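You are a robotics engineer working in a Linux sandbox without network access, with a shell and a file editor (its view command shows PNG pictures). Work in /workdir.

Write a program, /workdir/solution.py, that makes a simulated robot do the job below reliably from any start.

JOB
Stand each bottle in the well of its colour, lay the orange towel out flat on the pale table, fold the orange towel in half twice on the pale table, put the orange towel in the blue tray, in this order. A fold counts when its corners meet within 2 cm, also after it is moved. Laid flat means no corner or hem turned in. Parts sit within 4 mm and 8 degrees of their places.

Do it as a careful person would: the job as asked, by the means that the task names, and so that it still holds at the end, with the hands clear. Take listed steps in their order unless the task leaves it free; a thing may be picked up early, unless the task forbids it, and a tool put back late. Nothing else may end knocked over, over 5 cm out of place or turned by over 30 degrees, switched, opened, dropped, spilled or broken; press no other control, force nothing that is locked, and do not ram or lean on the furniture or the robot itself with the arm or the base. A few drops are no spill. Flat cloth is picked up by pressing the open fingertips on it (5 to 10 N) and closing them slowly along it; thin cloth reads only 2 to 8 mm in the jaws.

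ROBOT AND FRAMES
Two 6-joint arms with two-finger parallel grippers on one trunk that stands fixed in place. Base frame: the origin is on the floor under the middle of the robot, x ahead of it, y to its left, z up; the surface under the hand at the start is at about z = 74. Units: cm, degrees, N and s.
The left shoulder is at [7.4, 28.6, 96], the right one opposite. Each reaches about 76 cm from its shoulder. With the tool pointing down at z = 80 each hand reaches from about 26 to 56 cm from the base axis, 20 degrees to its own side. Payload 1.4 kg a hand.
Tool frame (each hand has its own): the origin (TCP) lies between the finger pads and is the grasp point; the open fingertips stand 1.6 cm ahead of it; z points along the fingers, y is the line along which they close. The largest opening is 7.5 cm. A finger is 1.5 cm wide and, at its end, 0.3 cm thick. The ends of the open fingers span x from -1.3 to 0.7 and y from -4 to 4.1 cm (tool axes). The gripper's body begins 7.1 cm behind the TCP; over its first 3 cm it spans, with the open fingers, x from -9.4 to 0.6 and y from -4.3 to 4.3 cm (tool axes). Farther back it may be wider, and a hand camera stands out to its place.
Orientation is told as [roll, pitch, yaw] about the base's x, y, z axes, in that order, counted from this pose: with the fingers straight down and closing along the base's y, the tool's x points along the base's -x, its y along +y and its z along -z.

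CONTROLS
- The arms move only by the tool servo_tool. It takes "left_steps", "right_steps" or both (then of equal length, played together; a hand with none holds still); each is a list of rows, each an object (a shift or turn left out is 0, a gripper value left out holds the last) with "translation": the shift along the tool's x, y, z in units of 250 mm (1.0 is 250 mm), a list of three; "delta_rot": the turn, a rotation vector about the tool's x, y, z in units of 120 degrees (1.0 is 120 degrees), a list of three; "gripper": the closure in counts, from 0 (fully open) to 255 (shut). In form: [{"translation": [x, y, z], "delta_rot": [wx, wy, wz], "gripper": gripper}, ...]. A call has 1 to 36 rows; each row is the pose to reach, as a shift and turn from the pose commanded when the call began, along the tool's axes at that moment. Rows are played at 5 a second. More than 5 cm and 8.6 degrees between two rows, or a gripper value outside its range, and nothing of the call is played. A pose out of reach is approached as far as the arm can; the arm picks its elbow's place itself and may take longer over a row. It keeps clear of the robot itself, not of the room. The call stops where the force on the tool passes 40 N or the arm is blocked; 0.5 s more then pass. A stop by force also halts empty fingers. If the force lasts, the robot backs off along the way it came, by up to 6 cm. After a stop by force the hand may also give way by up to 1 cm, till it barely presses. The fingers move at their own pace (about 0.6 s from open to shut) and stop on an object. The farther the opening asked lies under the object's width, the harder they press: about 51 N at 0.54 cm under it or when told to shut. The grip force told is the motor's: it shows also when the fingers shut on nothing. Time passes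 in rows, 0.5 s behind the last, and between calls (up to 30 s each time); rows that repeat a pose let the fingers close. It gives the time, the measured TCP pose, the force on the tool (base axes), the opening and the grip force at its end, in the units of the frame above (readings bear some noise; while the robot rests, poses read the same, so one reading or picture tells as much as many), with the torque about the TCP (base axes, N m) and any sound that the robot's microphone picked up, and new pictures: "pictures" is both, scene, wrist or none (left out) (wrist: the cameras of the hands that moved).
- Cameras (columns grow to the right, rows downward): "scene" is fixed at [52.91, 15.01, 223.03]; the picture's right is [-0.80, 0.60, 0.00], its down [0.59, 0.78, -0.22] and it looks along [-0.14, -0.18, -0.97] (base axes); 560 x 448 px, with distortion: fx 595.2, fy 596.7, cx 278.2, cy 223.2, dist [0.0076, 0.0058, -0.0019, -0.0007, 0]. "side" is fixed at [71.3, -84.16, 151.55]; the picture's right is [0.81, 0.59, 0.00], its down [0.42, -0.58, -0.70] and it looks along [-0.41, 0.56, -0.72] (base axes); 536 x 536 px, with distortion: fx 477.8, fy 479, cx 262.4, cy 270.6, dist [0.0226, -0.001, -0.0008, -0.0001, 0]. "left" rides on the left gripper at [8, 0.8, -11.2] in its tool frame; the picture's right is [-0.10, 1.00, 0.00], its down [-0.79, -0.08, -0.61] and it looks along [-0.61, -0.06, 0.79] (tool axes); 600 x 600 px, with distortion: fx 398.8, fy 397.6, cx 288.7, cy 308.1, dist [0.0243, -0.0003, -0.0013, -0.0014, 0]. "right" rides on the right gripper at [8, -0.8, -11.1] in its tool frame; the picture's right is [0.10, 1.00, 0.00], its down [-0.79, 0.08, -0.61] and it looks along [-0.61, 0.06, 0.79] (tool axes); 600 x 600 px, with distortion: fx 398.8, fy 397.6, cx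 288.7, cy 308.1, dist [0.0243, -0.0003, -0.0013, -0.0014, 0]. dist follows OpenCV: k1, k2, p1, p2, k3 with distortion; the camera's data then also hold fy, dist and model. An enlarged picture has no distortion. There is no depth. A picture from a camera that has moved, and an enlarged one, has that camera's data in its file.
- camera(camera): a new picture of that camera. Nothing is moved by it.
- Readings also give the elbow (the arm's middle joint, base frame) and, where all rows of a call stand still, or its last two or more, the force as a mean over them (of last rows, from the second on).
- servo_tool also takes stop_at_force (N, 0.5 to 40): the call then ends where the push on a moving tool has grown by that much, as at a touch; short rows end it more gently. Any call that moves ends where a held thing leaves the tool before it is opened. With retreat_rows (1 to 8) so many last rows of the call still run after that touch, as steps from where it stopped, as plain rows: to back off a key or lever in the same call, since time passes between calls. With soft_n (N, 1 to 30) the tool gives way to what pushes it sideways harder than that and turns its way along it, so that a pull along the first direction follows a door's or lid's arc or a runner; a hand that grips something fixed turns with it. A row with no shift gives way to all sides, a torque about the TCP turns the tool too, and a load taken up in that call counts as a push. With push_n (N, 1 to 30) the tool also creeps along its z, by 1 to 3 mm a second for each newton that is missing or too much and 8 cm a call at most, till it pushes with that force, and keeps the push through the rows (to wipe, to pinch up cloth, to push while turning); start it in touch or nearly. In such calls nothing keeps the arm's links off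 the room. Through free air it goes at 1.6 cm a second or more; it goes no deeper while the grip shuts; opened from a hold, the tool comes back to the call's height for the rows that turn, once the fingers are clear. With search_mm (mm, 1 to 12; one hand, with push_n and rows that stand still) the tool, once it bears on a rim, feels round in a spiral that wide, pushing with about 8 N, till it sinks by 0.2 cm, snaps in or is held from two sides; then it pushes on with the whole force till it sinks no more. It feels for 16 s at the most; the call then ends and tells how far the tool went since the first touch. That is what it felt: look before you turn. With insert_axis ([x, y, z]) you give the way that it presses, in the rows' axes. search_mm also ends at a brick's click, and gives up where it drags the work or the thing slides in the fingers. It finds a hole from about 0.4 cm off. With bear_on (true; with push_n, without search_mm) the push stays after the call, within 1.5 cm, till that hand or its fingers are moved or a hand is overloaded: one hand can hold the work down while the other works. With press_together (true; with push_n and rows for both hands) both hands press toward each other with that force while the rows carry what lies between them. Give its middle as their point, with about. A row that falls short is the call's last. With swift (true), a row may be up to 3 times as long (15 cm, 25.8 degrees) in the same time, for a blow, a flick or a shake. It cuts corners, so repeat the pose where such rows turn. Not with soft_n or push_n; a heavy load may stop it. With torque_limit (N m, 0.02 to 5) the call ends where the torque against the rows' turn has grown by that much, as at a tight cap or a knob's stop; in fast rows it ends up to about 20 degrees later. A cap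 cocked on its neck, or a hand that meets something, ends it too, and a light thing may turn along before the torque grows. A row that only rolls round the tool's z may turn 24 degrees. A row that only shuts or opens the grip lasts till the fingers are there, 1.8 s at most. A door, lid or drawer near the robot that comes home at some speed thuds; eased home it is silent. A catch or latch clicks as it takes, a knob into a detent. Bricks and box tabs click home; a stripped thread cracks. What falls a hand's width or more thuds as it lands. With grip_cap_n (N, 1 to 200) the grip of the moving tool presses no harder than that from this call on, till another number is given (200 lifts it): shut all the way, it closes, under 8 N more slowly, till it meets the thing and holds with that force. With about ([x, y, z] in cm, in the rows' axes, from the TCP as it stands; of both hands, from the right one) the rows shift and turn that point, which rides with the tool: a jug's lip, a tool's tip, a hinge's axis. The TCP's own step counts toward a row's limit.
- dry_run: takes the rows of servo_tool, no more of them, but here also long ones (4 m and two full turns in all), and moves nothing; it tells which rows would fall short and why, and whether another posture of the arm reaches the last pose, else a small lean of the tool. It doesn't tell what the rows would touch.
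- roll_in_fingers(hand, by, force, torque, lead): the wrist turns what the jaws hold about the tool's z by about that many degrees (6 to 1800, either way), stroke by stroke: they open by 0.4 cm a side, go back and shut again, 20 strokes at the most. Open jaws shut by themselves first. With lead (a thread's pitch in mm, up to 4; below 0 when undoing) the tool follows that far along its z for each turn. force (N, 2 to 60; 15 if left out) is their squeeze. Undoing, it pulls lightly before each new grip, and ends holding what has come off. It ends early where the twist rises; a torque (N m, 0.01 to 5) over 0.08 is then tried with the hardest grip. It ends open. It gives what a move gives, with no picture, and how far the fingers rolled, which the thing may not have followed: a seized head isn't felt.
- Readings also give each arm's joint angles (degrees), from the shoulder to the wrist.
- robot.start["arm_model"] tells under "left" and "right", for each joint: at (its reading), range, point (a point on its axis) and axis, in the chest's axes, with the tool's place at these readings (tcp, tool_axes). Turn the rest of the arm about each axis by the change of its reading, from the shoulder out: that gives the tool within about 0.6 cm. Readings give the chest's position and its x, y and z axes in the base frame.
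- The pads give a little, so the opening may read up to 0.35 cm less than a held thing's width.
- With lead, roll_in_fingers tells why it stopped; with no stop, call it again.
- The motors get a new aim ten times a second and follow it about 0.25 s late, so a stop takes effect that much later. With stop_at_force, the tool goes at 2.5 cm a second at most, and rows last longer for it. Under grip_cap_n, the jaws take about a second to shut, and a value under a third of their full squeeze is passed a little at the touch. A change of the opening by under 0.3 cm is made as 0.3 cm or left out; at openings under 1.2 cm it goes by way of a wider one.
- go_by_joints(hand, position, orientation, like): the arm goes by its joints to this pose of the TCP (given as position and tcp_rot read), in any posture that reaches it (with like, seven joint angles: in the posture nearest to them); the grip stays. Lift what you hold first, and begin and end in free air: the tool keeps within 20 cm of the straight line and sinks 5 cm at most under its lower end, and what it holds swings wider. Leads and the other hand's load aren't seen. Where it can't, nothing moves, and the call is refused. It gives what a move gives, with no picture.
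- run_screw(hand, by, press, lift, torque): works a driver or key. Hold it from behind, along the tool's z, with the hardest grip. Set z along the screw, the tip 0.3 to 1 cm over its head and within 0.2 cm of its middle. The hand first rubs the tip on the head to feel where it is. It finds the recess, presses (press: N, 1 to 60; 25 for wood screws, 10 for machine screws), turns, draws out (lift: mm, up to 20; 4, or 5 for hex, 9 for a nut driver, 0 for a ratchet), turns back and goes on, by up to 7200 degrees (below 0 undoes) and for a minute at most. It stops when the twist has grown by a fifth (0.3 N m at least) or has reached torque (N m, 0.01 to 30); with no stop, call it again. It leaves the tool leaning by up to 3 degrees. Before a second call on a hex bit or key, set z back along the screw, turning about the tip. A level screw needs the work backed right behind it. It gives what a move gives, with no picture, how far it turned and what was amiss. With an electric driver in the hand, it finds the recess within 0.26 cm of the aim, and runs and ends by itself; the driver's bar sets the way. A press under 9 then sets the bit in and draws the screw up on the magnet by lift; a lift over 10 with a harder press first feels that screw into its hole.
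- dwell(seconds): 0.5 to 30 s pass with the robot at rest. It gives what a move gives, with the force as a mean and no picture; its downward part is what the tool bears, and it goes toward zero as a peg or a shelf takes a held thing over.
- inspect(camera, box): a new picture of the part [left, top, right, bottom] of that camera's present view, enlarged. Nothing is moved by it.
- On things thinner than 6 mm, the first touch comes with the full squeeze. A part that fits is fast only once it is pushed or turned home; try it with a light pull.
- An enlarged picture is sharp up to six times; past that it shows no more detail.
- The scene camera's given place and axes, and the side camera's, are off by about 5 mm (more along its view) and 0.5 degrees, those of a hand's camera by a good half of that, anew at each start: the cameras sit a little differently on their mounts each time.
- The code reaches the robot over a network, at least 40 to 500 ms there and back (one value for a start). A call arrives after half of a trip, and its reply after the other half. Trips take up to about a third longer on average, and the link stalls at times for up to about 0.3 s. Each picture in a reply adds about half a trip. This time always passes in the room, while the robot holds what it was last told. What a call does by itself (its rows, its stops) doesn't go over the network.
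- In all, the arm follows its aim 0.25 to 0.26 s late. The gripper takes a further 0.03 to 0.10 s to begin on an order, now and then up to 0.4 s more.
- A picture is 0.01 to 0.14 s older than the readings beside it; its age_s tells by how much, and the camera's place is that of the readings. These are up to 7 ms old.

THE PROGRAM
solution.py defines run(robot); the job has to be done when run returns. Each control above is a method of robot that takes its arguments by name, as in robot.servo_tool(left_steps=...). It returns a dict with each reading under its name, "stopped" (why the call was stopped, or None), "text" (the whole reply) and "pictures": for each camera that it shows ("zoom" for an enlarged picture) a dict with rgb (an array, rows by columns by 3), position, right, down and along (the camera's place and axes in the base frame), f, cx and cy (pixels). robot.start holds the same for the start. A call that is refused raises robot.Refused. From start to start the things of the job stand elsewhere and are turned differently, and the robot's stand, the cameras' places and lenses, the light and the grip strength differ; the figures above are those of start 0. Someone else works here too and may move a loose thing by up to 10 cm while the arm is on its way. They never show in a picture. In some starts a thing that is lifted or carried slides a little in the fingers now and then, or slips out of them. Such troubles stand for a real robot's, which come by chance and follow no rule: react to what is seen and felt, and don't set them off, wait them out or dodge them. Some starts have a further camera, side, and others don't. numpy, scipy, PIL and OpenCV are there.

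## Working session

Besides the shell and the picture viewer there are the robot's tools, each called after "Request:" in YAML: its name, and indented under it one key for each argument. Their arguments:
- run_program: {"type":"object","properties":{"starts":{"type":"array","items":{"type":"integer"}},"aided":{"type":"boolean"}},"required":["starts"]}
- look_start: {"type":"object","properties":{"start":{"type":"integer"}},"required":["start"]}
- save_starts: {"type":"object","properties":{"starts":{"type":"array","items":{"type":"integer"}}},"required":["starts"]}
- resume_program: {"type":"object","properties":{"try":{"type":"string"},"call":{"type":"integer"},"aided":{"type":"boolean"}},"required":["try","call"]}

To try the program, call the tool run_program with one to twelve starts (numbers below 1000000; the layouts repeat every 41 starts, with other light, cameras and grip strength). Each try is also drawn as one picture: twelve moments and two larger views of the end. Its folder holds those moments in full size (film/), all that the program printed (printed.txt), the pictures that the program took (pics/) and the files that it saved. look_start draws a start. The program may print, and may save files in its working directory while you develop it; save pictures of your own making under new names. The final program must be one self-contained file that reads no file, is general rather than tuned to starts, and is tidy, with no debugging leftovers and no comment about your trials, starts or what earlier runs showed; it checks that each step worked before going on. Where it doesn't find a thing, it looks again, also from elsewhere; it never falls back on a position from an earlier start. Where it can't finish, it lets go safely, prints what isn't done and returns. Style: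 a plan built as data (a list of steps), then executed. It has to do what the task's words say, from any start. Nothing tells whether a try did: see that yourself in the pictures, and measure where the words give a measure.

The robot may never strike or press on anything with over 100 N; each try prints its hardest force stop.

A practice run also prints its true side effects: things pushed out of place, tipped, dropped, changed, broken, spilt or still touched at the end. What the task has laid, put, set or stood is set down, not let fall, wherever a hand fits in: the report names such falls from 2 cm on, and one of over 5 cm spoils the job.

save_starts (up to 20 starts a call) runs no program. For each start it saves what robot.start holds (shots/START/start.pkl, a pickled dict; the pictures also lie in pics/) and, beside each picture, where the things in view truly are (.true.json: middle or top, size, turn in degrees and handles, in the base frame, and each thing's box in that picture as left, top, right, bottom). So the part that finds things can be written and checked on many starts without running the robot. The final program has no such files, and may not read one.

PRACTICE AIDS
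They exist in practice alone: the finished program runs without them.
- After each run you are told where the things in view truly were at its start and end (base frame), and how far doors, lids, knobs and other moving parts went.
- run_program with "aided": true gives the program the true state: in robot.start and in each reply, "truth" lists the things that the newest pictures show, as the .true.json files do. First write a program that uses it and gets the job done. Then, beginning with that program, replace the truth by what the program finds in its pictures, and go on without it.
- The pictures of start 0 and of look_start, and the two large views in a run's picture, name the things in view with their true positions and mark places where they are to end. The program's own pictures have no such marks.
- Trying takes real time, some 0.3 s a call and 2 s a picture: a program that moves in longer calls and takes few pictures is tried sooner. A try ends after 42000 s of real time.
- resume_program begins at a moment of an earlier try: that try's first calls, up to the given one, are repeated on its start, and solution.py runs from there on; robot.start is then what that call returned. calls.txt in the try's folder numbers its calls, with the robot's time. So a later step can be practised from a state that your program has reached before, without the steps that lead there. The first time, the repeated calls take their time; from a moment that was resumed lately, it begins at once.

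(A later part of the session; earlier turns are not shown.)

View /workdir/viz/a.jpg

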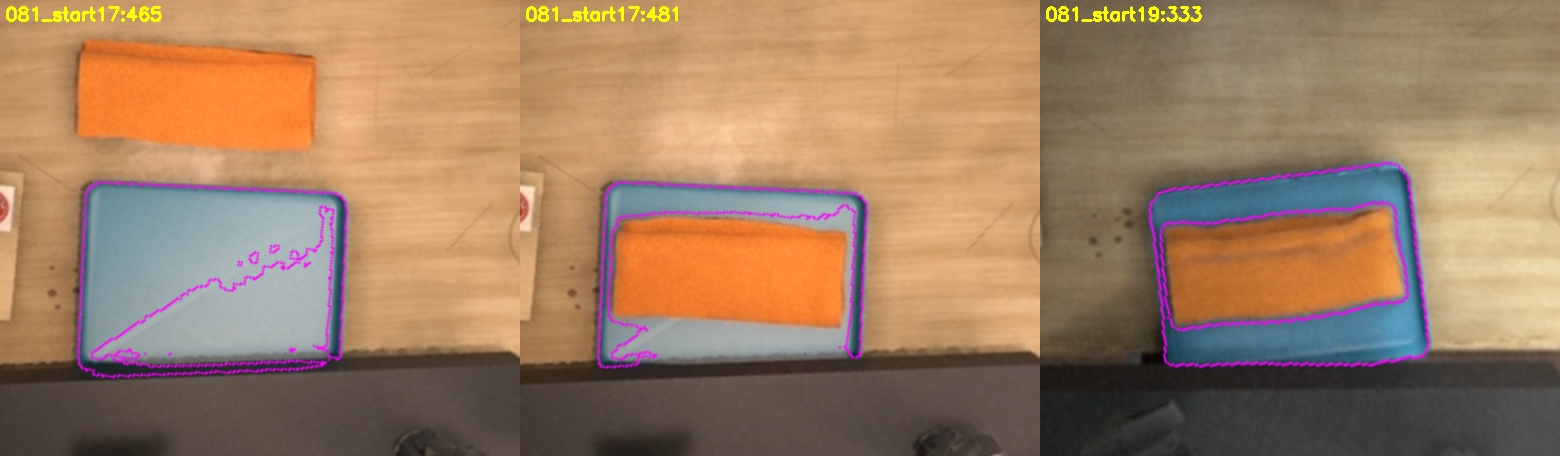

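```bash
cd /workdir && grep -h "MEASURED 1" runs/08[01]*/log.txt | sed 's/.*MEASURED 1//' | tr -d '[]' | python3 -c "
import sys,numpy as np
a=np.array([l.split() for l in sys.stdin],float);np.set_printoptions(precision=2,suppress=True);print(len(a),np.median(a,0),a.std(0));print(np.sort(a[:,-1]))"
grep -h "MEASURED 2" runs/08[01]*/log.txt | sed 's/.*MEASURED 2//' | tr -d '[]' | python3 -c "
import sys,numpy as np
a=np.array([l.split() for l in sys.stdin],float);np.set_printoptions(precision=2,suppress=True,linewidth=200);print(len(a),np.median(a,0),a.std(0));print(a[np.argsort(a[:,-1])][-14:])"
for d in runs/08[01]*; do grep -A2 "MEASURED 1" $d/log.txt | grep TRUE | sed 's/.*TRUE \[//; s/\].*//'; done | python3 -c "
import sys,numpy as np
np.set_printoptions(precision=2,suppress=True,linewidth=200)
R=[]
for l in sys.stdin:
    c=np.array(l.split(),float).reshape(4,3);o=np.argsort(-c[:,1]);L,Rr=[c[e][np.argsort(c[e][:,2])] for e in (o[:2],o[2:])]
    y=(L[0]-Rr[0])[:2];y/=np.linalg.norm(y);x=np.array([y[1],-y[0]]);R.append([(L[1]-L[0])[:2]@x,(L[1]-L[0])[:2]@y,(Rr[1]-Rr[0])[:2]@x,-(Rr[1]-Rr[0])[:2]@y])
R=np.array(R);print('true after fold 1',len(R),np.median(R,0),R.std(0))"; grep -n "drift" src/p*.py; cat src/tw.py src/tv.py src/all.py src/pv.py src/res.py
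```

```text
27 [ 0.17 -0.71 -0.19 -0.12  0.85] [0.58 0.35 0.6  0.4  0.43]
[0.43 0.53 0.63 0.69 0.7  0.71 0.77 0.77 0.78 0.79 0.81 0.81 0.83 0.85
 0.88 0.97 1.01 1.04 1.09 1.12 1.14 1.16 1.27 1.28 1.3  1.46 2.76]
26 [ 0.18 -0.75 -0.17 -0.11  0.01 -0.32  0.08 -0.48  1.24] [0.41 0.32 0.35 0.4  0.65 0.45 1.03 0.42 0.56]
[[ 0.3  -0.71 -0.36 -0.04  0.08 -1.21 -0.71 -0.03  1.21]
 [ 0.53 -1.15 -0.4   0.23  1.06 -0.62 -0.07 -0.07  1.27]
 [ 0.6  -0.99  0.17  0.36  0.95 -0.89 -0.48 -0.12  1.3 ]
 [ 0.12 -0.71 -0.35  0.23 -0.48 -0.36 -1.31 -0.08  1.32]
 [ 0.03 -0.97 -0.36  0.3  -0.22 -0.32  0.87 -0.57  1.5 ]
 [ 0.11 -1.04 -0.48  0.33  0.08 -1.3  -1.26 -0.93  1.56]
 [ 0.47 -0.71 -0.11 -0.3  -0.61  0.41 -0.86 -0.69  1.56]
 [ 0.32 -1.26  0.21 -0.12  1.18  0.25  0.92 -1.31  1.73]
 [ 0.34 -1.23 -0.33  0.36  0.19 -0.5   1.53 -0.11  1.92]
 [ 0.21 -0.99  0.72 -0.36 -0.53 -0.39 -1.22 -0.8   1.99]
 [ 0.22 -0.81  0.56 -0.31  0.42 -0.5   2.02 -0.39  2.06]
 [-0.11 -1.09 -0.25 -0.1  -1.06  0.08  1.16 -1.61  2.07]
 [ 0.68 -1.29 -0.66  0.47 -0.06  0.09  1.47 -0.56  2.37]
 [-0.64 -0.27  0.21 -0.36 -1.09  0.52  2.68 -1.2   2.93]]
true after fold 1 27 [ 0.23 -0.79 -0.21  0.1 ] [0.63 0.41 0.59 0.48]
src/p7_cloth.py:10:# sweeps along the bearing inward. Without drift, both sweep toward each other.
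src/p7_cloth.py:11:Pinch = namedtuple("Pinch", "anchor inward opening tilt drift", defaults=[1])
src/p7_cloth.py:35:    drift = pinch.drift * (pinch.opening - width) / 2
src/p7_cloth.py:36:    return shifted(pose, drift * to_inner_finger(pinch, pose.R) * [1, 1, -1])
src/p7_cloth.py:189:        drift = aim.R[:, 1] * np.sign(aim.R[:, 1] @ outward[hand])
src/p7_cloth.py:190:        pose = shifted(aim, drift * (width - 0.5) / 2 + along * outward[hand] + rise * UP)
src/p7_cloth.py:191:        lowest = placed(pose, FINGERTIP)[2] - abs(drift[2]) * width / 2
CAP=560
def all_seated(room): return True
PICS=True;CAP=300
def all_seated(room): return True
CAP=1300
CAP=700
_put=put_in_tray
def put_in_tray(rig,room):
    global PICS
    PICS=True
    try: _put(rig,room)
    finally: PICS=False

import base64
def resumed_rig(robot):
    cal=pickle.loads(base64.b64decode('gASVJQMAAAAAAAB9lCiMBmVycm9yc5R9lCiMBGxlZnSUjBZudW1weS5fY29yZS5tdWx0aWFycmF5lIwMX3JlY29uc3RydWN0lJOUjAVudW1weZSMB25kYXJyYXmUk5RLAIWUQwFilIeUUpQoSwFLEIWUaAeMBWR0eXBllJOUjAJmOJSJiIeUUpQoSwOMATyUTk5OSv////9K/////0sAdJRiiUOAkeDdQ3CT7j+NBK1uqT3eP/DsZW9/N8o/6w5wYxtMAEB1O1Q121NgP3jMzGRg9uc/kyqC727shb/pI5OLJAPfP0pP/0jUzuU/OrZhNvC1wD9xKcVYkT/Bv6LEpaoCb64/piQp0kGhuj+3UQq22S/TP2zBfP+X6Lo/woPfF1Rfn7+UdJRijAVyaWdodJRoBmgJSwCFlGgLh5RSlChLAUsQhZRoE4lDgGQGEr8Kj/c/8YhYtUOF3b/EADBMz5TQvyaI7c6erI8/0K2L5PSSAMDEr+06O/Tzv5ILKUP5LbQ/dNFwUuwW3D9LrzhTFyPkPz+oUPB6QcA/wYpCStTstz8VCeqz2/2zv0P8oueSWLm/8T5WB3xqzb/rF+j9z13Jv+gYN/3eYKQ/lHSUYnWMBXNjZW5llGgGaAlLAIWUaAuHlFKUKEsBSwOFlGgTiUMYwlByrZ/IRUDEV+3G5MUmQNqa0FRwjmhAlHSUYmgGaAlLAIWUaAuHlFKUKEsBSwNLA4aUaBOJQ0gTMeipXPvtv7EpyvYR4tU/d3aP/ZnAsr/3ocXVwWDWPxCpqo3OUO0/R+xN/XUcyb8AAAAAAAAAAK8l5IOezcq/7uvAOSNK77+UdJRihpSMB2JhbGFuY2WUfZQoaB9oBmgJSwCFlGgLh5RSlChLAUsDhZRoE4lDGOXAQPOTxfM/PGyZS3Nw8z/7agyE5GrzP5R0lGJoA2gGaAlLAIWUaAuHlFKUKEsBSwOFlGgTiUMY/MdS6zhd8z8O243viOvzP4UxqUMU7PQ/lHSUYmgYaAZoCUsAhZRoC4eUUpQoSwFLA4WUaBOJQxjxxoYJFu/xP37SXfm2EPI/f7pn4VUp8j+UdJRidXUu'))
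    start=dict(robot.dwell(seconds=0.5));start['pictures']={}
    for c in ('left','right','scene'):
        o=robot.camera(camera=c);start['pictures'][c]=o['pictures'][c];_take_truth(o)
    class Proxy:
        def __getattr__(self,k): return start if k=='start' else getattr(robot,k)
    rig=Rig(Proxy());_S['n']=4
    for h,a in rig.arms.items(): a.errors=cal['errors'][h]
    rig.scene.pose=Pose(*cal['scene']);rig.balance=cal['balance'];save_cal(rig)
    return rig
```

```bash
cd /workdir && cat > dev/u3.py <<'EOF'
#!/usr/bin/env python3
# u3.py RUNNO...: one line per second fold
import sys,os,glob,re,numpy as np
np.set_printoptions(precision=1,suppress=True,linewidth=220,floatmode='fixed',sign=' ')
nums=lambda s:np.array([float(x) for x in re.findall(r'-?\d+\.?\d*',s.replace('float64',''))])
rows=[]
for d in sorted(sum((glob.glob(f'/workdir/runs/{r}*') for r in sys.argv[1:]),[])):
    L=open(d+'/log.txt').read().split('\n')
    steps=[i for i,l in enumerate(L) if 'STEP' in l]+[len(L)-1]
    for a,b in zip(steps,steps[1:]):
        seg=L[a:b];get=lambda k:[nums(l[l.index(k)+len(k):]) for l in seg if k in l]
        if 'half again' not in L[a] or not get('MEASURED 2'): continue
        m=get('MEASURED 2')[0];tc=get('take corners')[0];dr=get('dragged')[0];ly=get('] layers')[0];fe=get('far edge')[0]
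        prev=[nums(l[l.index('sides'):l.index('ragged')]) for l in L[:a] if 'TOWEL area' in l][-1]
        at=[nums(l[l.index(' at '):l.index('sides')]) for l in L[:a] if 'TOWEL area' in l][-1]
        after=[nums(l[l.index('sides'):l.index('ragged')]) for l in seg if 'TOWEL area' in l][-1]
        rows.append((m[6],'%s/%-2s'%(os.path.basename(d)[:3],d.split('start')[1]),'crease',m[4:8],'jaw %.2f %.2f'%tuple(ly[:2]),'pin',ly[[2,3,5,6]],'drag',dr[[0,1,3,4]],'z',tc[[2,3,6,7]],'far',fe[[3,4,6]],'at',at,'len',prev[[3,1]],after[[3,1]]))
for r in sorted(rows,key=lambda r:r[0]): print(*r[1:])
EOF
python3 dev/u3.py 080 081
```

```text
080/2  crease [-0.5 -0.4 -1.3 -0.1] jaw 1.01 0.45 pin [ 4.3 -2.6  4.5  2.7] drag [-0.4  0.5 -0.3  0.9] z [ 0.1 -0.0  0.2  0.4] far [-0.0 -0.2 -1.6] at [ 45.5 -18.3 -11.1] len [ 22.1  22.0] [ 11.8  11.5]
081/0  crease [ 0.1 -1.3 -1.3 -0.9] jaw 0.78 0.44 pin [ 4.6 -3.1  4.6  2.5] drag [-0.4  0.3 -0.3  1.1] z [ 0.1 -0.0  0.1  0.2] far [-0.1 -0.1 -0.4] at [ 45.1 -12.1  -0.6] len [ 22.4  21.9] [ 11.3  11.1]
081/17 crease [-0.5 -0.4 -1.2 -0.8] jaw 0.48 0.45 pin [ 4.6 -2.6  4.4  2.6] drag [ 0.1 -0.1 -0.1  1.1] z [ 0.1 -0.1  0.1  0.2] far [ 0.0 -0.2 -1.2] at [45.1 -5.4  4.4] len [ 22.1  22.2] [ 11.2  12.0]
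080/7  crease [ 0.9 -0.6 -1.1 -0.3] jaw 0.47 0.60 pin [ 4.5 -2.7  4.5  2.6] drag [-0.9  0.9 -0.2  1.1] z [ 0.1 -0.0  0.1  0.2] far [-0.5 -0.2 -1.7] at [45.1 -3.7 -2.3] len [ 22.9  22.4] [ 10.6  12.0]
081/21 crease [-0.0 -0.6 -0.9 -0.3] jaw 0.47 0.65 pin [ 4.5 -2.4  4.2  2.8] drag [-0.5  0.1 -0.3  1.0] z [ 0.1 -0.1  0.1  0.2] far [ 0.0  0.0 -0.1] at [45.0 -9.6 -0.3] len [ 22.4  22.1] [ 11.3  11.2]
081/17 crease [-0.6  0.4 -0.9 -0.7] jaw 0.49 0.59 pin [ 4.5 -2.6  4.3  2.7] drag [-0.3  0.4 -0.3  1.1] z [ 0.1 -0.0  0.1  0.2] far [-0.3  0.1 -1.3] at [45.3 -5.3 -1.4] len [ 22.2  22.6] [ 12.0  11.5]
080/11 crease [ 0.1 -1.2 -0.7 -0.0] jaw 0.67 0.52 pin [ 4.1 -2.5  4.3  2.9] drag [-0.4  0.7 -0.2  1.6] z [ 0.1  0.1  0.1  0.4] far [-0.1  0.2  0.4] at [ 44.3 -12.5   0.2] len [ 22.4  22.1] [ 11.3  10.6]
081/8  crease [ 0.9 -0.9 -0.5 -0.1] jaw 0.61 0.42 pin [ 4.6 -3.0  4.3  2.4] drag [-0.1 -0.1 -0.6  0.8] z [ 0.1 -0.1  0.1  0.4] far [ 0.1 -0.2 -2.4] at [ 46.0 -20.6   0.7] len [ 21.9  22.3] [ 11.6  11.4]
081/22 crease [-1.0  0.1 -0.4 -0.5] jaw 0.65 0.69 pin [ 4.2 -2.5  4.2  2.7] drag [-0.7 -0.1 -0.2  1.1] z [ 0.1 -0.1  0.1  0.2] far [-0.2 -0.1 -1.4] at [44.9 -5.0  0.7] len [ 22.4  22.6] [ 12.4  10.8]
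081/21 crease [ 1.1 -0.6 -0.1 -0.1] jaw 0.47 0.70 pin [ 4.5 -2.5  4.6  2.6] drag [-0.1 -0.9 -0.2  0.7] z [ 0.1 -0.3  0.1  0.1] far [-0.1 -0.5 -2.1] at [ 45.3 -10.3  -0.8] len [ 21.6  22.6] [ 11.7  11.1]
081/15 crease [-0.5 -0.3  0.0 -0.5] jaw 0.44 0.44 pin [ 4.3 -2.5  4.3  2.6] drag [-0.2  0.2 -0.4  1.1] z [ 0.1 -0.1  0.1  0.2] far [ 0.1 -0.1 -0.5] at [44.8 -5.0 -0.5] len [ 22.6  21.9] [ 11.1  10.7]
080/4  crease [-0.1 -0.1  0.0 -0.4] jaw 0.61 0.53 pin [ 4.4 -2.8  4.5  2.5] drag [ 0.2  0.1  0.1  1.1] z [ 0.1 -0.0  0.1  0.2] far [-0.1 -0.4 -3.0] at [ 44.3 -12.8  -1.5] len [ 22.1  22.6] [ 10.9  11.1]
080/3  crease [ 0.0  0.1  0.1 -0.6] jaw 0.48 0.71 pin [ 4.5 -2.6  4.3  2.8] drag [-0.1  0.4 -0.2  1.2] z [ 0.1 -0.0  0.1  0.2] far [-0.6 -0.1 -2.8] at [ 45.8 -14.9  -4.8] len [ 22.5  22.6] [ 11.8  10.7]
081/19 crease [-0.0 -0.3  0.1 -0.8] jaw 0.49 0.83 pin [ 4.5 -2.6  4.3  2.9] drag [ 0.1 -0.6 -0.2  0.7] z [ 0.1 -0.2  0.1  0.3] far [ 0.0 -0.1 -1.9] at [44.1 -3.3  0.1] len [ 22.1  22.6] [ 11.3  10.8]
081/8  crease [ 0.7 -0.6  0.3  0.1] jaw 0.61 0.80 pin [ 4.4 -2.7  4.2  2.5] drag [-0.1  0.1 -0.4  0.7] z [ 0.1  0.0  0.1  0.4] far [-0.1 -0.2 -1.2] at [ 45.1 -17.2   4.3] len [ 21.9  22.5] [ 11.2  10.7]
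080/1  crease [ 0.4 -0.8  0.5 -0.1] jaw 0.75 0.83 pin [ 4.3 -2.6  4.4  2.6] drag [-0.2  0.7 -0.2  1.4] z [ 0.1  0.1  0.1  0.4] far [-0.1  0.1 -0.8] at [ 44.6 -13.4  -0.7] len [ 22.1  22.5] [ 10.9  11.1]
080/10 crease [ 0.6  0.0  0.5 -0.4] jaw 0.61 0.84 pin [ 4.3 -2.6  4.5  2.6] drag [ 0.2  0.1 -0.1  1.2] z [ 0.1 -0.0  0.1  0.2] far [-0.4 -0.1 -3.4] at [44.9 -9.6 -2.5] len [ 22.6  22.4] [ 11.7  10.9]
081/16 crease [ 0.1 -0.1  0.6 -0.1] jaw 0.97 0.90 pin [ 4.3 -2.8  4.4  2.7] drag [-0.1  0.3  0.0  1.1] z [ 0.1 -0.0  0.1  0.2] far [-0.1 -0.1 -1.9] at [45.1 -7.0 -0.5] len [ 22.1  22.4] [ 10.6  10.7]
080/5  crease [-1.0  0.1  0.6 -0.8] jaw 0.48 0.80 pin [ 4.6 -2.7  4.4  2.4] drag [-0.2  0.5 -0.4  1.2] z [ 0.1 -0.0  0.1  0.2] far [-0.1  0.0 -1.5] at [ 44.6 -14.2  -1.7] len [ 21.6  22.4] [ 11.9  11.4]
080/13 crease [-0.2 -0.3  0.9 -0.6] jaw 0.78 0.84 pin [ 4.4 -2.7  4.4  2.5] drag [-0.3  0.7 -0.1  0.9] z [ 0.1  0.1  0.1  0.5] far [-0.1 -0.1 -0.3] at [ 44.8 -11.7   1.0] len [ 22.4  21.9] [ 11.4  12.2]
081/18 crease [ 1.2  0.2  0.9 -1.3] jaw 0.78 0.84 pin [ 4.4 -2.5  4.5  2.5] drag [-0.2 -0.5 -0.3  0.9] z [ 0.1 -0.2  0.1  0.1] far [-0.5 -0.4 -3.0] at [ 43.5 -17.4  -2.6] len [ 22.4  22.8] [ 11.6  11.8]
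080/6  crease [-1.1  0.1  1.2 -1.6] jaw 0.62 0.84 pin [ 4.7 -2.7  4.3  2.7] drag [-0.3  0.7  0.1  1.1] z [ 0.1  0.1  0.1  0.5] far [-0.4 -0.2 -3.2] at [45.9 -9.1 -3.5] len [ 22.4  22.4] [ 12.1  12.0]
080/12 crease [-0.1  0.1  1.5 -0.6] jaw 0.67 0.76 pin [ 4.3 -2.9  4.5  2.7] drag [-0.1  0.3 -0.2  0.8] z [ 0.1 -0.0  0.2  0.4] far [-0.1  0.1  0.2] at [ 45.3 -16.6  -7.7] len [ 22.6  21.6] [ 11.1  12.2]
081/22 crease [ 0.2 -0.5  1.5 -0.1] jaw 0.48 0.80 pin [ 4.5 -2.6  4.7  2.6] drag [-0.4 -0.2 -0.1  1.3] z [ 0.1 -0.1  0.1  0.2] far [ 0.1  0.0  1.4] at [44.9 -7.8 -3.3] len [ 22.1  21.8] [ 10.4  12.2]
081/14 crease [ 0.4 -0.5  2.0 -0.4] jaw 0.49 0.91 pin [ 4.4 -2.7  4.5  2.6] drag [-0.1  0.4 -0.0  1.2] z [ 0.1 -0.0  0.1  0.2] far [-0.1  0.0 -1.2] at [ 45.5 -15.9  -3.0] len [ 21.9  22.4] [ 10.6  11.3]
081/14 crease [-1.1  0.5  2.7 -1.2] jaw 0.51 0.86 pin [ 4.5 -2.7  4.4  2.6] drag [-0.2  0.5  0.0  1.0] z [ 0.1 -0.0  0.2  0.2] far [-0.4 -0.2 -2.5] at [ 44.0 -16.0  -6.1] len [ 22.4  22.3] [ 11.9  11.7]
```

```bash
cd /workdir && grep -n "74 N" runs/081_start20/log.txt | head -1; n=$(grep -n "74 N" runs/081_start20/log.txt | head -1 | cut -d: -f1); sed -n "$((n-5)),$((n+14))p" runs/081_start20/log.txt | cut -c1-330; cat dev/t2.py | head -30; cat dev/w2.py | head -30
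```

```text
442:[278 464s]    mv l tip [56.27 -0.05 75.9 ] err [-0.7 -1.3 -4.8] 13.2 F [-27.9  13.5  18. ] w 5.45  stopped in row 11 (left hand): the force on the tool passed its limit at 74 N (the readings are from after the stop); the commanded pose is now the measured one ['stops so far: 2, the hardest at 74 N']
[275 457s]   carry [('l', array([51.35, -0.32, 76.  ]), array([  0., -15.,   0.])), ('r', array([ 51.71, -24.61,  76.  ]), array([0., 0., 0.]))] 0.3
[276 459s]    mv l tip [51.32 -0.42 76.18] err [-0.   -0.13  0.19] 0.32 F [-4.7  4.3  0.2] w 0.3   ['stops so far: 1, the hardest at 40 N']
[276 459s]    mv r tip [ 51.58 -24.73  76.16] err [-0.14 -0.12  0.16] 0.4 F [-3.8  1.5  0.1] w 0.4   ['stops so far: 1, the hardest at 40 N']
[277 461s]    mv l tip [53.79 -0.17 77.04] err [0.1  0.08 0.31] 0.59 F [-6.3  4.6  0.1] w 5.51   ['stops so far: 1, the hardest at 40 N']
[277 461s]    mv r tip [ 54.02 -24.74  76.14] err [-0.2  -0.14  0.01] 0.25 F [-2.9 -0.2  0.4] w 5.54   ['stops so far: 1, the hardest at 40 N']
[278 464s]    mv l tip [56.27 -0.05 75.9 ] err [-0.7 -1.3 -4.8] 13.2 F [-27.9  13.5  18. ] w 5.45  stopped in row 11 (left hand): the force on the tool passed its limit at 74 N (the readings are from after the stop); the commanded pose is now the measured one ['stops so far: 2, the hardest at 74 N']
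[278 464s]    mv r tip [ 57.26 -24.73  76.07] err [-1.4  -0.18 -4.08] 0.16 F [ 4.  -0.5 -0.7] w 5.54  stopped in row 11 (left hand): the force on the tool passed its limit at 74 N (the readings are from after the stop); the commanded pose is now the measured one ['stops so far: 2, the hardest at 74 N']
[279 466s]    mv l tip [52.06  4.04 75.5 ] err [ -0.7    0.78 -12.99] 13.6 F [ 6.3 -5.8 -2. ] w 5.51  stopped in row 3 (left hand): the arm was blocked; the commanded pose is now the measured one ['stops so far: 3, the hardest at 74 N']
[279 466s]    mv r tip [ 56.19 -25.    80.24] err [ 1.96 -0.33 -7.77] 0.09 F [-1.9  0.   0.2] w 5.54  stopped in row 3 (left hand): the arm was blocked; the commanded pose is now the measured one ['stops so far: 3, the hardest at 74 N']
[280 467s]    mv l tip [51.31  4.6  76.87] err [ -1.42   1.36 -11.69] 15.09 F [ 13.8 -12.7   0. ] w 5.51  stopped in row 2 (left hand): the force on the tool passed its limit at 40 N (the readings are from after the stop); the commanded pose is now the measured one ['stops so far: 4, the hardest at 74 N']
[281 468s]    mv r tip [ 54.42 -24.76  88.02] err [ 0.15 -0.04  0.01] 0.1 F [ 0.7 -0.9 -1.1] w 5.54   ['stops so far: 4, the hardest at 74 N']
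[282 469s]    mv l tip [51.8   4.31 78.91] err [ 3.48 -3.52 -8.92] 2.18 F [-1.7  1.5 -0.7] w 5.51  stopped in row 2 (left hand): the arm was blocked; the commanded pose is now the measured one ['left hand out of reach, approached as far as the arm can: row 1 (row 1: joint 3 at its end (1 is at the shoulder); short by 3.1 cm and 
[283 470s]    mv l tip [51.6   4.48 79.81] err [ 3.28 -3.33 -8.04] 1.88 F [-3.4  3.3 -2.7] w 5.51   ['left hand out of reach, approached as far as the arm can: row 1 (row 1: joint 3 at its end (1 is at the shoulder); short by 2.2 cm and 0.0 degrees)', 'stops so far: 5, the hardest at 74 N']
[284 471s]    mv l tip [50.64  3.83 80.56] err [ 43.84  -1.97 -17.35] 30.27 F [-2.6  3.6 -1.5] w 5.51   ['left hand out of reach, approached as far as the arm can: row 1 (row 1: joint 3 at its end (1 is at the shoulder); short by 2.0 cm and 1.0 degrees)', 'stops so far: 5, the hardest at 74 N']
[284 471s]    mv r tip [ 53.38 -28.82  88.92] err [47.81 24.74 -9.11] 20.42 F [ 6.4 -0.4  0.6] w 5.54   ['left hand out of reach, approached as far as the arm can: row 1 (row 1: joint 3 at its end (1 is at the shoulder); short by 2.0 cm and 1.0 degrees)', 'stops so far: 5, the hardest at 74 N']
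[284 471s] TROUBLE out of reach 
[285 472s]    mv r tip [ 53.29 -28.83  88.9 ] err [-0.09 -0.01 -0.02] 0.21 F [ 2.6 -0.9  0.1] w 5.05   ['stops so far: 5, the hardest at 74 N']
[286 474s]    mv l tip [50.64  3.84 80.78] err [ 0.3  -0.25  0.24] 0.31 F [ 2.6 -2.   1.7] w 5.02   ['stops so far: 5, the hardest at 74 N']
[287 475s]    mv l tip [50.47  4.04 80.89] err [ 2.83 -3.01 -7.06] 0.5 F [ 2.3 -2.2  0. ] w 5.02   ['left hand out of reach, approached as far as the arm can: row 1 (row 1: joint 3, 4 at its end (1 is at the shoulder); short by 4.0 cm and 0.0 degrees)', 'stops so far: 5, the hardest at 74 N']
[288 476s]    mv l tip [50.49  4.1  81.22] err [ 2.85 -2.94 -6.73] 0.42 F [ 1.9 -1.7  0.3] w 5.02   ['left hand out of reach, approached as far as the arm can: row 1 (row 1: joint 3, 4 at its end (1 is at the shoulder); short by 3.6 cm and 0.0 degrees)', 'stops so far: 5, the hardest at 74 N']
import sys,re,glob,numpy as np
np.set_printoptions(precision=1,suppress=True,linewidth=200)
def arr(s): return [np.array([float(x) for x in re.findall(r'-?\d+\.?\d*',a)]) for a in re.findall(r'array\(\[(.*?)\]\)',s)]
for r in sys.argv[1:]:
  for d in sorted(glob.glob(f'/workdir/runs/{r}_start*')):
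    L=open(d+'/log.txt').read().split('\n')
    for i,l in enumerate(L):
        if 'LAID draw_out' in l:
            C=[arr(x) for x in L[max(i-30,0):i] if '  carry' in x][-9:]
            top,end=C[1],C[-1];m=lambda c:(c[0]+c[2])[:2]/2
            way=m(top)-m(end);u=way/np.linalg.norm(way)
            t=next(x for x in L[i:] if 'TOWEL area' in x);n=[float(x) for x in re.findall(r'-?\d+\.?\d*',t.split('TOWEL area')[1].split('flaws')[0])]
            ln=(n[5]+n[7])/2;c=np.array(n[1:3])
            print(d[-11:],'lane',m(end)-3.4*u,'%3.0f'%np.degrees(np.arctan2(u[1],u[0])),'reach %.1f'%(np.linalg.norm(way)+3.4),'len %.1f %.1f'%(n[5],n[7]),'near %.1f'%((c-m(end))@u-ln/2+3.4),'far-reach %.1f'%((c-m(top))@u+ln/2),'turn %.0f'%(n[3]-np.degrees(np.arctan2(u[1],u[0]))))
# offline: tray fetch, put, return
import sys,time,os; sys.path.insert(0,'/workdir/dev');os.chdir('/tmp')
from b1 import *
sol.make_room=0
def sheet(pose,l,w):
    r=placed(pose,rectangle(l,w));P=np.vstack([np.linspace(a,b,int(norm(a-b)*4),endpoint=False) for a,b in zip(r,np.roll(r,-1,0))]);return Outline(P,np.ones(len(P),bool))
sol.VERBOSE=os.environ.get("V")
sol.survey_towel=lambda rig,room,h=0:(raise_hands(rig,room.obstacles()),clear_view(rig,WORK_AREA.points(),room.obstacles()))
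sol.confirm_towel=lambda *a:0;sol.see_tray=lambda *a:room.tray;Rig.look=lambda *a:0
_dbg=sol.dbg
def dbg2(*a):
    _dbg(*a)
    if a[0] in('tray way','tray grip','fetch','take corners'): out.append(a[0][-4:]+' '+' '.join('%.1f'%x if i==0 or a[0]=='tray way' and i>2 else '%d'%x for i,x in enumerate(a[1:]) if isinstance(x,(float,np.floating))))
    if a[0]=="fetch": out.append(str(a[1].round(1)))
    if a[0]=="  carry" and a[2]>6: out.append('carry %.1f'%a[2])
sol.dbg=dbg2;sol.PICS=False;sol._true_towel=lambda:''
for s in map(int,sys.argv[1:]):
    room=true_room(s);room.bottles={c:room.over_well(c,-WELL_DEPTH) for c in COLOURS};F=Fake(s);rig=Rig(F)
    room.tray=frame(room.tray.p,(bearing(room.tray.R[:,0])+90)%180-90);out=[];t0=time.time()
    def do(n,f):
        out.append('|')
        try: sol.survey_towel(rig,room);f()
        except Trouble as e: out.append('!!'+n+str(e))
    room.towel=sheet(frame(at_height(common.truth(s)['orange towel']['centre'],74),0),20,20)
    by=0 if spare_room(room,room.tray)>3.6 else next((by for by in (3, 4.5, 6, 7.5, 9) if spare_room(room, tray_aside(room,by)) > 4.3), 10)
    if by: g=tray_aside(room,by);do('push',lambda:move_tray(rig,room,g));room.tray=g
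    gap,lane=plan_lane(room.obstacles())
    room.towel=sheet(Pose(placed(lane,[float(os.environ.get('X',27)),0,0]),lane.R),11.2,29.4);F.hold=1.2;room.layers=4
    g=before_towel(room,15,-2);do('fetch',lambda:fetch_tray(rig,room));room.tray=g;out[:]=[o for i,o in enumerate(out) if not(o.startswith(' way') and i+1<len(out) and out[i+1].startswith('etch'))]
    do('put',lambda:put_in_tray(rig,room));room.towel=sheet(over_tray(g),11.2,29.4)
```

```bash
cd /workdir && cat dev/ed.py dev/r1.py dev/b1.py | head -90; grep -n "def views_from_elsewhere" -B2 -A32 src/p5_bottles.py; grep -n "def view_of" -A14 src/p5_bottles.py; grep -n "behind_arms" src/p*.py | cut -c1-150
```

```text
import re
def sub(f,a,b):
    p='/workdir/src/'+f+'.py';s=open(p).read();assert s.count(a)==1,(f,a,s.count(a));open(p,'w').write(s.replace(a,b))
def fn(f,name,new):
    p='/workdir/src/'+f+'.py';s=open(p).read();m=re.search(r'^def %s\(.*?\n\n\n'%name,s,re.S|re.M);assert m,name
    open(p,'w').write(s[:m.start()]+(new.strip('\n')+'\n\n\n' if new else '')+s[m.end():])
# regression of find_bottle on saved scene views
import sys,time,re; sys.path.insert(0,'/workdir/dev')
from v import views
from sol import *
import sol
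for run in sys.argv[1:]:
    V=views(run);room=Room();log=open(f'/workdir/runs/{run}/log.txt').read()
    ns=sorted({int(m) for m in re.findall(r'\[(\d+) \d+s\] bottle ',log)})
    out=[]
    for v in V:
        if v.name!='scene': continue
        if room.wall is None and v.rgb.shape[0]>0 and v.n>=ns[0]-3:
            try: room.wall=find_wall(v)
            except Exception as e: print(e)
        if v.n not in ns: continue
        try: room.holder=find_holder(v)
        except Trouble as e: out.append(f'{v.n} {e}');continue
        room.board=find_board(v,room.holder)
        ht=np.array(v.truth['white bottle holder']['centre']);off=room.holder.pose.p-ht;off[2]=0
        o=f'{v.n}:'
        for c in COLOURS:
            t=v.truth.get(c+' treatment bottle')
            try:
                b=find_bottle(room,c,v);e=norm((placed(b,4*UP)-off-t['centre'])[:2]) if t else -1
                tr=t and t['centre'][2]>77
                o+=' %s%s%.1f%s'%(c[0],'S' if stands(b) else 'L',e,'' if (tr==stands(b) and e<0.8) else '!!')
            except Trouble as e: o+=' %s-?'%c[0]
        out.append(o)
    print(run,len(out));print('\n'.join('   '+o for o in out[:8]))
# offline: bottle plans from truth on all saved starts
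import sys,time; sys.path.insert(0,'/workdir/dev')
from fake import *
import common
def true_room(s):
    T=common.truth(s);room=Room();h=T['white bottle holder']
    room.holder=Holder(frame(np.array(h['centre'])+1.4*UP,h['yaw']),dict(zip(COLOURS,WELLS)))
    b=T['small project board'];room.board=frame(at_height(b['centre'],74),b['yaw'])
    v=View.of(load(s)['pictures']['scene']);v.balance=WOOD/wood_grain(v)[2];room.wall=find_wall(v)
    t=T.get('blue tray') or T.get('towel tray')
    if t: room.tray=frame(at_height(t.get('centre',t.get('top')),74),t['yaw']+90)
    for c in COLOURS:
        t=T.get(c+' treatment bottle')
        if not t: continue
        if t['centre'][2]>77: room.bottles[c]=frame(at_height(t['centre'],74.9),0)
        else:
            d=t['yaw']+90
            if heading(d)@(np.array(t['centre'])-b['centre'])<0: d+=180
            room.bottles[c]=lying_pose(at_height(t['centre'],74),d)
    return room
if __name__=='__main__':
    for s in map(int,sys.argv[1:]) if sys.argv[1:] else range(30):
        room=true_room(s);rig=Rig(Fake(s));out=[];t=time.time()
        for c in bottle_order(room):
            if c not in room.bottles: continue
            for k in range(4):
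                if stands(room.bottles[c]):
                    places=stacked([room.over_well(c,-WELL_DEPTH,y) for y in YAWS])
                    cost,tr=plan_transfer(rig,room,c,range(-40,41,10),YAWS,4.4,places);tag='I'
                else:
                    cost,tr=plan_righting(rig,room,c);tag='S' if tr and stands(tr.place) else 'L'
                if np.isinf(cost): out.append('%s%s INF'%(tag,c[0]));break
                out.append('%s%s %.1f%s %d%s'%(tag,c[0],cost,'' if tr.hand=='left' else 'R',round(np.degrees(np.arccos(np.clip(-tr.grip.R[2,2],-1,1)))),'n' if tr.opening<4 else ''))
                room.bottles[c]=tr.place
                if tag=='I': break
        print(s,'wall %.0f'%room.wall.p[1],' | '.join(out),'%.1fs'%(time.time()-t))
34-
35-
36:def views_from_elsewhere(rig, room):
37-    """Views of the table from each hand's camera, as its raised arm swings in from its own side."""
38-    raise_hands(rig, room.obstacles())
39-    for hand, side in HANDS.items():
40-        make_way(rig, opposite(hand), room.obstacles())
41-        for facing in (20, -15, -50):
42-            pose = forward(hand, [side * facing, -12, 100, 72, 0, 0])
43-            if clearance(hand, pose, room.obstacles()) > 2:
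44-                approach(rig, {hand: pose}, room.obstacles(), rest=1)
45-                yield rig.hand_view(hand)
46-
47-
48-def first_found(find, *series):
49-    """What find makes of the first view that serves, in one series of views after the other."""
50-    reason = None
51-    for view in itertools.chain(*series):
52-        try:
53-            return find(view)
54-        except Trouble as trouble:
55-            dbg("NOT FOUND", trouble)  #dbg
56-            reason = reason or trouble
57-    raise Trouble(reason)
58-
59-
60-def closer_views_of_holder(rig, room):
61-    if room.holder:
62-        yield view_of(rig, room, room.holder.pose.p + circle(21))
63-    yield view_of(rig, room, first_found(find_holder, views_from_elsewhere(rig, room)).pose.p + circle(21))
64-
65-
66-def search_table(rig, room):
67-    """Find the wall and the towel; gives points that take in the bottles and their holder."""
68-    clear_view(rig, Grid((17, -15), (55, 55), 4).points(), room.obstacles())
29:def view_of(rig, room, points):
30-    """A scene view of some points, with the arms out of the way."""
31-    raise_hands(rig, room.obstacles())
32-    clear_view(rig, points[points[:, 0] > 16], room.obstacles())
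33-    return rig.look(points)
34-
35-
36-def views_from_elsewhere(rig, room):
37-    """Views of the table from each hand's camera, as its raised arm swings in from its own side."""
38-    raise_hands(rig, room.obstacles())
39-    for hand, side in HANDS.items():
40-        make_way(rig, opposite(hand), room.obstacles())
41-        for facing in (20, -15, -50):
42-            pose = forward(hand, [side * facing, -12, 100, 72, 0, 0])
43-            if clearance(hand, pose, room.obstacles()) > 2:
src/p2_reach.py:180:def behind_arms(rig, points):
src/p5_bottles.py:80:                    & (local(room.wall, things)[:, 1] < -0.8) & ~behind_arms(rig, things)]
src/p8_towel.py:9:    return find_tray(view, behind_arms(rig, view.table_points()))
src/p8_towel.py:17:    whole, hidden = rig.look(TABLE.corners()), partial(behind_arms, rig)
src/p8_towel.py:125:    taken = (sample(free, view.pixel(rows)) < 0.5) & view.shows(rows, 2) & ~behind_arms(rig, rows)
src/p8_towel.py:358:    room.towel = room.top = find_towel(rig.look_around(spot, 26), partial(behind_arms, rig))
src/p8_towel.py:583:    far = find_far_edge(find_towel(view, partial(behind_arms, rig), height), near, sheet.sides[2] + 0.3)
```

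```bash
cd /workdir && cat > /tmp/e1.py <<'EOF'
import sys;sys.path.insert(0,'/workdir/dev')
from ed import *
# plate hides the tray's near wall
sub('p4_see','''def moved(pose, change):''','''def behind_plate(view):
    """Where a view shows the plate that bears the arms, with a margin."""
    pixels, plate = np.indices(view.rgb.shape[1::-1]).T, OWN_BODY[0]
    return np.any([view.point(pixels, plate.pose.p[2] + side * plate.half[2])[..., 0] < plate.half[0] + 1.5
                   for side in (1, -1)], axis=0)


def moved(pose, change):''')
sub('p4_see','''    region = hull_mask(view.rgb.shape, view.pixel(TABLE.corners()))
    scale''','''    region = hull_mask(view.rgb.shape, view.pixel(TABLE.corners())) & ~behind_plate(view)
    hidden = hidden | coloured(view, "orange") | behind_plate(view)
    scale''')
sub('p4_see','''np.array([20, 20, 0, 0, 0, 60]), hidden | coloured(view, "orange"))''','''np.array([20, 20, 0, 0, 0, 60]), hidden)''')
# label and plate hide a bottle's colour
sub('p4_see','''    others = np.any([coloured(view, other) for other in COLOURS if other != colour], axis=0)
''','''    # A bottle may go on behind another one, and wherever the view is as colourless as its label.
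    hidden = np.any([coloured(view, other) for other in COLOURS if other != colour]
                    + [morph(norm(tint(view)) < 0.17, cv2.MORPH_OPEN, 2)], axis=0)
''')
sub('p4_see','refit_bottle(view, mask, guess, others) for','refit_bottle(view, mask, guess, hidden) for')
sub('p4_see','level), pose.R), others)','level), pose.R), hidden)')
# elbow
sub('p1_base','''WRIST_OVER_ELBOW = 39.0
''','''WRIST_OVER_ELBOW = 39.0
# An elbow that is straighter than this may snap through under a load.
SAFE_ELBOW = 29.0
''')
sub('p1_base','bend = max(0, JOINT_RANGE[2, 0] - q[2],','bend = max(0, SAFE_ELBOW - q[2],')
sub('p1_base','''        self.opening = reading[self.hand + "_grip_width"]
''','''        self.joints = reading.get(self.hand + "_joint angles", self.joints)
        self.opening = reading[self.hand + "_grip_width"]
''')
sub('p1_base','''        self.errors = USUAL_ERRORS
''','''        self.errors, self.joints = USUAL_ERRORS, None
''')
s=open('/workdir/src/p1_base.py').read();i=s.index('    def allows(')
open('/workdir/src/p1_base.py','w').write(s[:i]+'''    def bend_elbow(self, hand):
        """Bring back an elbow that has snapped through, and the hand with it, up and inward."""
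        arm = self.arms[hand]
        goal = arm.read.p + 9 * UP + 7 * unit((shoulder(hand) - arm.read.p) * [1, 1, 0])
        angles = Rotation.from_matrix(arm.read.R @ FINGERS_DOWN).as_euler("xyz", degrees=True)
        with contextlib.suppress(Trouble):
            self.call("go_by_joints", hand=hand, position=goal.tolist(), orientation=angles.tolist(),
                      like=[*arm.joints[:3], 60, *arm.joints[4:]])
        arm.told = arm.read


''')
sub('p2_reach','''        arm = rig.arms[hand]
        rise = TRAVEL_Z''','''        arm = rig.arms[hand]
        if arm.joints[3] < FOREARM_BEND:
            rig.bend_elbow(hand)
        rise = TRAVEL_Z''')
EOF
python3 /tmp/e1.py && python3 dev/build.py tw && cd /tmp && cat > /workdir/dev/u4.py <<'EOF'
# regression of find_tray on saved scene views
import sys,re,glob,os;sys.path.insert(0,'/workdir/dev');os.chdir('/tmp')
from v import views
from sol import *
import sol
for d in sorted(sum((glob.glob(f'/workdir/runs/{r}*') for r in sys.argv[1:]),[])):
    run=os.path.basename(d);log=open(d+'/log.txt').read();old={int(n):float(m) for n,m in re.findall(r'\[(\d+) \d+s\] tray (\d[\d.]*) ',log)}
    out=[];off=None
    for v in views(run):
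        if v.n in old and v.name=='scene' and (off is None or old[v.n]>0.2):
            got=[];sol.dbg=lambda *a:got.append(a)
            hid=np.any([hidden_by(h,p,v.pose.p,v.table_points()) for h,p in v.tools.items()],0)
            try: find_tray(v,hid)
            except Trouble: pass
            t=v.truth['blue tray'];e=(got[0][2]-t['centre'])[:2];a=(got[0][3]-t['yaw'])%180-90
            if off is None: off=(e,a);continue
            out.append('%.2f>%.2f(%.1f %.1f %.0f)'%(old[v.n],got[0][1],*(e-off[0]),a-off[1]))
    print(run,*out[:7])
EOF
python3 /workdir/dev/u4.py 081 & python3 /workdir/dev/r1.py 081_start18 081_start0 081_start20 081_start23 | cut -c1-120; wait
```

```text
2832 lines
081_start0 0.28>0.09(0.0 -0.0 -0) 0.29>0.06(-0.0 -0.0 -0) 0.28>0.09(0.0 0.0 -0) 0.28>0.08(0.0 0.0 -0)
081_start14
081_start15 0.23>0.05(-0.2 0.1 1) 0.22>0.04(-0.2 0.1 1) 0.30>0.03(-0.2 0.1 1)
081_start16
081_start17 0.65>0.20(-1.6 -0.2 0) 0.85>0.20(-1.6 -0.2 0) 4.60>3.74(-1.1 -0.8 -65)
081_start18
081_start19 0.45>0.09(-0.4 -0.1 1) 0.48>0.07(-0.4 -0.1 1) 0.52>0.08(-0.4 -0.1 1)
081_start20
081_start21
081_start22 0.28>0.13(-0.1 -0.1 0)
081_start23
081_start8 0.21>0.21(-0.3 -0.0 -1) 0.22>0.23(-0.3 0.0 -0) 0.22>0.21(-0.3 -0.0 -1) 0.23>0.25(-0.3 -0.1 -1) 0.23>0.25(-0.3 -0.1 -1) 0.21>0.22(-0.3 -0.0 -0)
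081_start18 27
   24: rS0.2 pS0.1 yS0.3 bL0.0 gS2.1!!
   82: rS0.2 pS0.2 yS0.1 bL0.1 gL0.1
   90: rS0.2 pS0.2 yS0.1 bL0.0 gL0.2
   116: rS0.2 pS0.2 yS0.1 bL0.1 gL0.0
   156: rS0.2 pS0.2 yS0.1 bS0.2 gL0.1
   164: rS0.2 pS0.2 yS0.1 bS0.2 gL0.2
   172: rS0.2 pS0.2 yS0.1 bS0.2 gL0.5
   181: rS0.2 pS0.2 yS0.1 bS0.2 gL0.2
081_start0 3
   24: rL0.6 pS0.3 yS0.4 bS0.5 gL0.7
   82: rL0.5 pS0.1 yS0.1 bS0.1 gL0.9!!
   128: rS0.2 pS0.1 yS0.1 bS0.1 gL0.8!!
081_start20 1
   24: rS0.7 pL1.0!! yL0.6 bS0.9!! gS0.5
081_start23 1
   24: rL0.4 pS0.1 yS0.2 bS0.2 gL0.3
```

```bash
cd /tmp && grep -E "\] tray [0-9]" /workdir/runs/081_start17/log.txt | tail -9; cat > /workdir/dev/u5.py <<'EOF'
import sys,os;sys.path.insert(0,'/workdir/dev');os.chdir('/tmp')
from v import *
from sol import *
import re
ims=[]
log=open('/workdir/runs/081_start17/log.txt').read();old={int(n):float(m) for n,m in re.findall(r'\[(\d+) \d+s\] tray (\d[\d.]*) ',log)}
V=views('081_start17')
for v in V:
    if v.n in old and (old[v.n]>2 or v.n==min(old)):
        m=coloured(v,'pale blue');im=v.rgb.copy();im[morph(m,cv2.MORPH_GRADIENT,1)&m]=(255,0,255);ims.append(im)
        print(v.n,v.name,v.truth['blue tray']['centre'],v.truth['blue tray']['yaw'])
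v=[v for v in views('081_start18') if v.n==24][0];p=v.pixel(np.array(v.truth['green treatment bottle']['centre'])).astype(int)
im=v.rgb.copy()
for m,c in((coloured(v,'green'),(255,0,255)),(morph(norm(tint(v)) < 0.17, cv2.MORPH_OPEN, 2),(0,255,255))): im[morph(m,cv2.MORPH_GRADIENT,1)&m]=c
for i in (v.rgb,im): ims.append(cv2.resize(i[max(p[1]-60,0):p[1]+60,p[0]-60:p[0]+60],(448,448)))
montage(ims[:2]+ims[-2:],4,'/workdir/viz/a.jpg',list('abcd'),420)
EOF
python3 /workdir/dev/u5.py
```

```text
[498 968s] tray 0.16 [ 41.39 -50.37  74.  ] 75.79
[556 1113s] tray 0.15 [ 41.4  -50.37  74.  ] 75.73
[597 1218s] tray 0.15 [ 41.4  -50.37  74.  ] 75.75
[615 1263s] tray 0.16 [ 41.39 -50.37  74.  ] 75.79
[625 1277s] tray 0.16 [ 41.41 -50.38  74.  ] 75.73
[634 1296s] tray 0.16 [ 41.41 -50.39  74.  ] 75.72
[644 1310s] tray 0.16 [ 41.39 -50.37  74.  ] 75.65
[653 1328s] tray 0.17 [ 41.39 -50.38  74.  ] 75.79
[672 1365s] tray 0.15 [ 41.4  -50.37  74.  ] 75.73
193 scene [36.3, -46.2, 75.7] -106.0
490 scene [25.7, -7.4, 75.7] 175.0
```

View /workdir/viz/a.jpg

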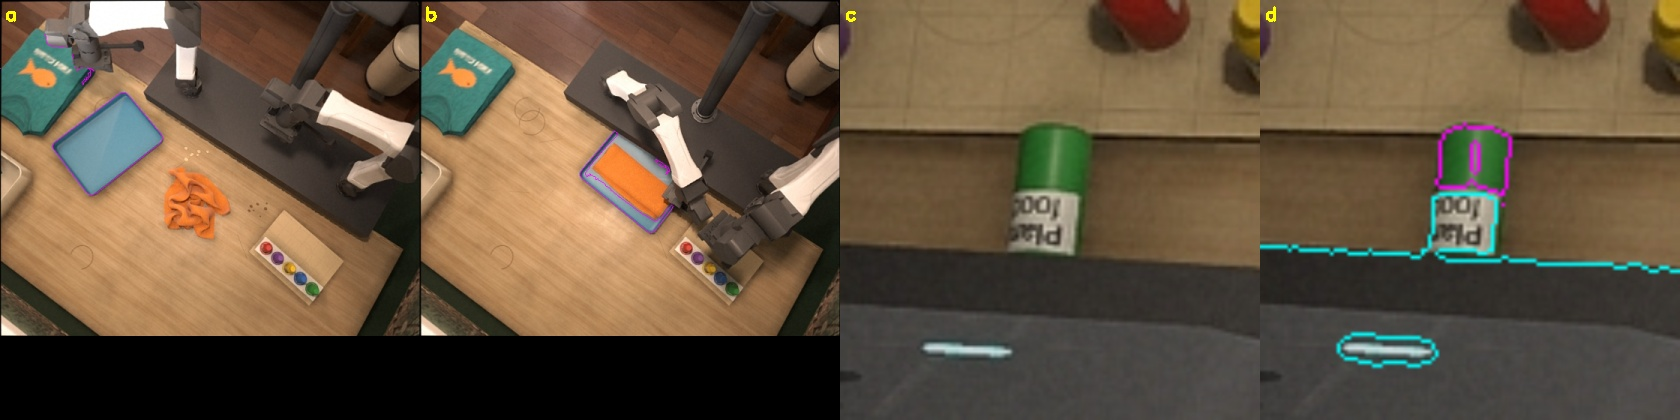

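```bash
cd /workdir && awk '/^\[481 /{f=1} /^\[500 /{f=0} f' runs/081_start17/log.txt | grep -vE "TRUE|TOP" | cut -c1-140 | head -40
```

```text
[481 937s] tray 0.85 [26.82 -6.47 74.  ] 87.55
[481 937s] NOT FOUND the blue tray cannot be made out
[482 942s]    mv l tip [ 29.75  38.77 103.52] err [-0.22  0.04  0.41] 0.58 F [1.6 1.2 1.5] w 5.54   ['stops so far: 2, the hardest at 52 N']
[483 942s] NOT FOUND the blue tray is not in sight
[484 945s]    mv l tip [ 30.56  23.09 103.05] err [-0.09 -0.3  -0.07] 0.41 F [0.9 0.  0.9] w 5.54   ['stops so far: 2, the hardest at 52 N']
[485 945s] tray 0.05 [22.82 -2.41 74.  ] -0.0
[486 945s] TOWEL area 359.06 at [27.43 -6.48] -3.32 sides [28.52 11.61 28.3  11.85] ragged 1.11 flaws [0.9, 0.1, 6.1, 0.6]
[486 945s] IN TRAY 0.7 [ -2.07 -18.73   0.  ] [11.76 10.79  0.  ]
[486 945s] STEP make room for the towel 1
[487 945s] make room 0 [0.]
[487 945s] tray way 29.51 0.0 0.0 0.0 gap 7.93 near 6.32 right 0.0
[487 945s] tray grip 3.74 -5.0 1.0 0.0 -8.0 12.0
[488 950s]    mv r tip [18.27  9.56 88.83] err [ 0.42  0.09 -0.07] 0.27 F [-1.7 -3.4 -1.4] w 5.01   ['stops so far: 2, the hardest at 52 N']
[489 952s]    mv r tip [18.13  9.52 80.92] err [0.29 0.05 0.22] 0.26 F [-0.7 -0.9  1.3] w 5.01   ['stops so far: 2, the hardest at 52 N']
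[490 952s] tray 4.6 [27.6  -6.73 74.  ] 86.43
[491 955s]    mv r tip [18.04  9.45 75.92] err [ 0.2  -0.01  0.22] 0.25 F [0.1 0.3 0.9] w 5.01 {'stop_at_force': 15}  ['stops so far: 2, the
[492 956s]    mv r tip [17.96  9.76 75.95] err [0.13 0.25 0.23] 1.01 F [1.3 2.4 2.2] w 0.29   ['stops so far: 2, the hardest at 52 N']
[492 956s] tray held 0.29 [0.14 0.31 0.25]
[493 964s]    mv r tip [ 36.72 -32.19  75.94] err [-0.07  0.24  0.05] 0.46 F [-4.1  1.6 -0.3] w 0.29   ['stops so far: 2, the hardest at 52 
[494 964s]    mv r tip [ 36.82 -32.25  75.96] err [-0.02  0.19  0.07] 0.49 F [-0.4 -0.2  0.1] w 3.38   ['stops so far: 2, the hardest at 52 
[495 965s]    mv r tip [ 36.98 -32.44  79.85] err [ 0.1  -0.   -0.04] 0.13 F [ 1.1  0.3 -2. ] w 3.38   ['stops so far: 2, the hardest at 52 
[496 966s]    mv r tip [ 36.95 -32.47  87.85] err [ 0.04 -0.02 -0.15] 0.25 F [-0.7  0.1 -2.4] w 3.38   ['stops so far: 2, the hardest at 52 
[497 968s]    mv r tip [ 22.74 -50.09  98.07] err [-0.   -0.13  0.02] 0.65 F [ 1.7 -0.8  1. ] w 3.38   ['stops so far: 2, the hardest at 52 
[498 968s] tray 0.16 [ 41.39 -50.37  74.  ] 75.79
[499 968s] TOWEL area 358.32 at [ 42.24 -50.26] -14.19 sides [28.92 11.51 28.76 11.69] ragged 0.88 flaws [1.3, 2.2, 0.1, 0.2]
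[499 968s] tray moved None [ 2.67 -5.22  0.  ] -90.04
[499 968s] STEP lay the towel out flat 5
[499 968s] tip right [ 44.21 -41.12  77.2 ] -151 2.36
```

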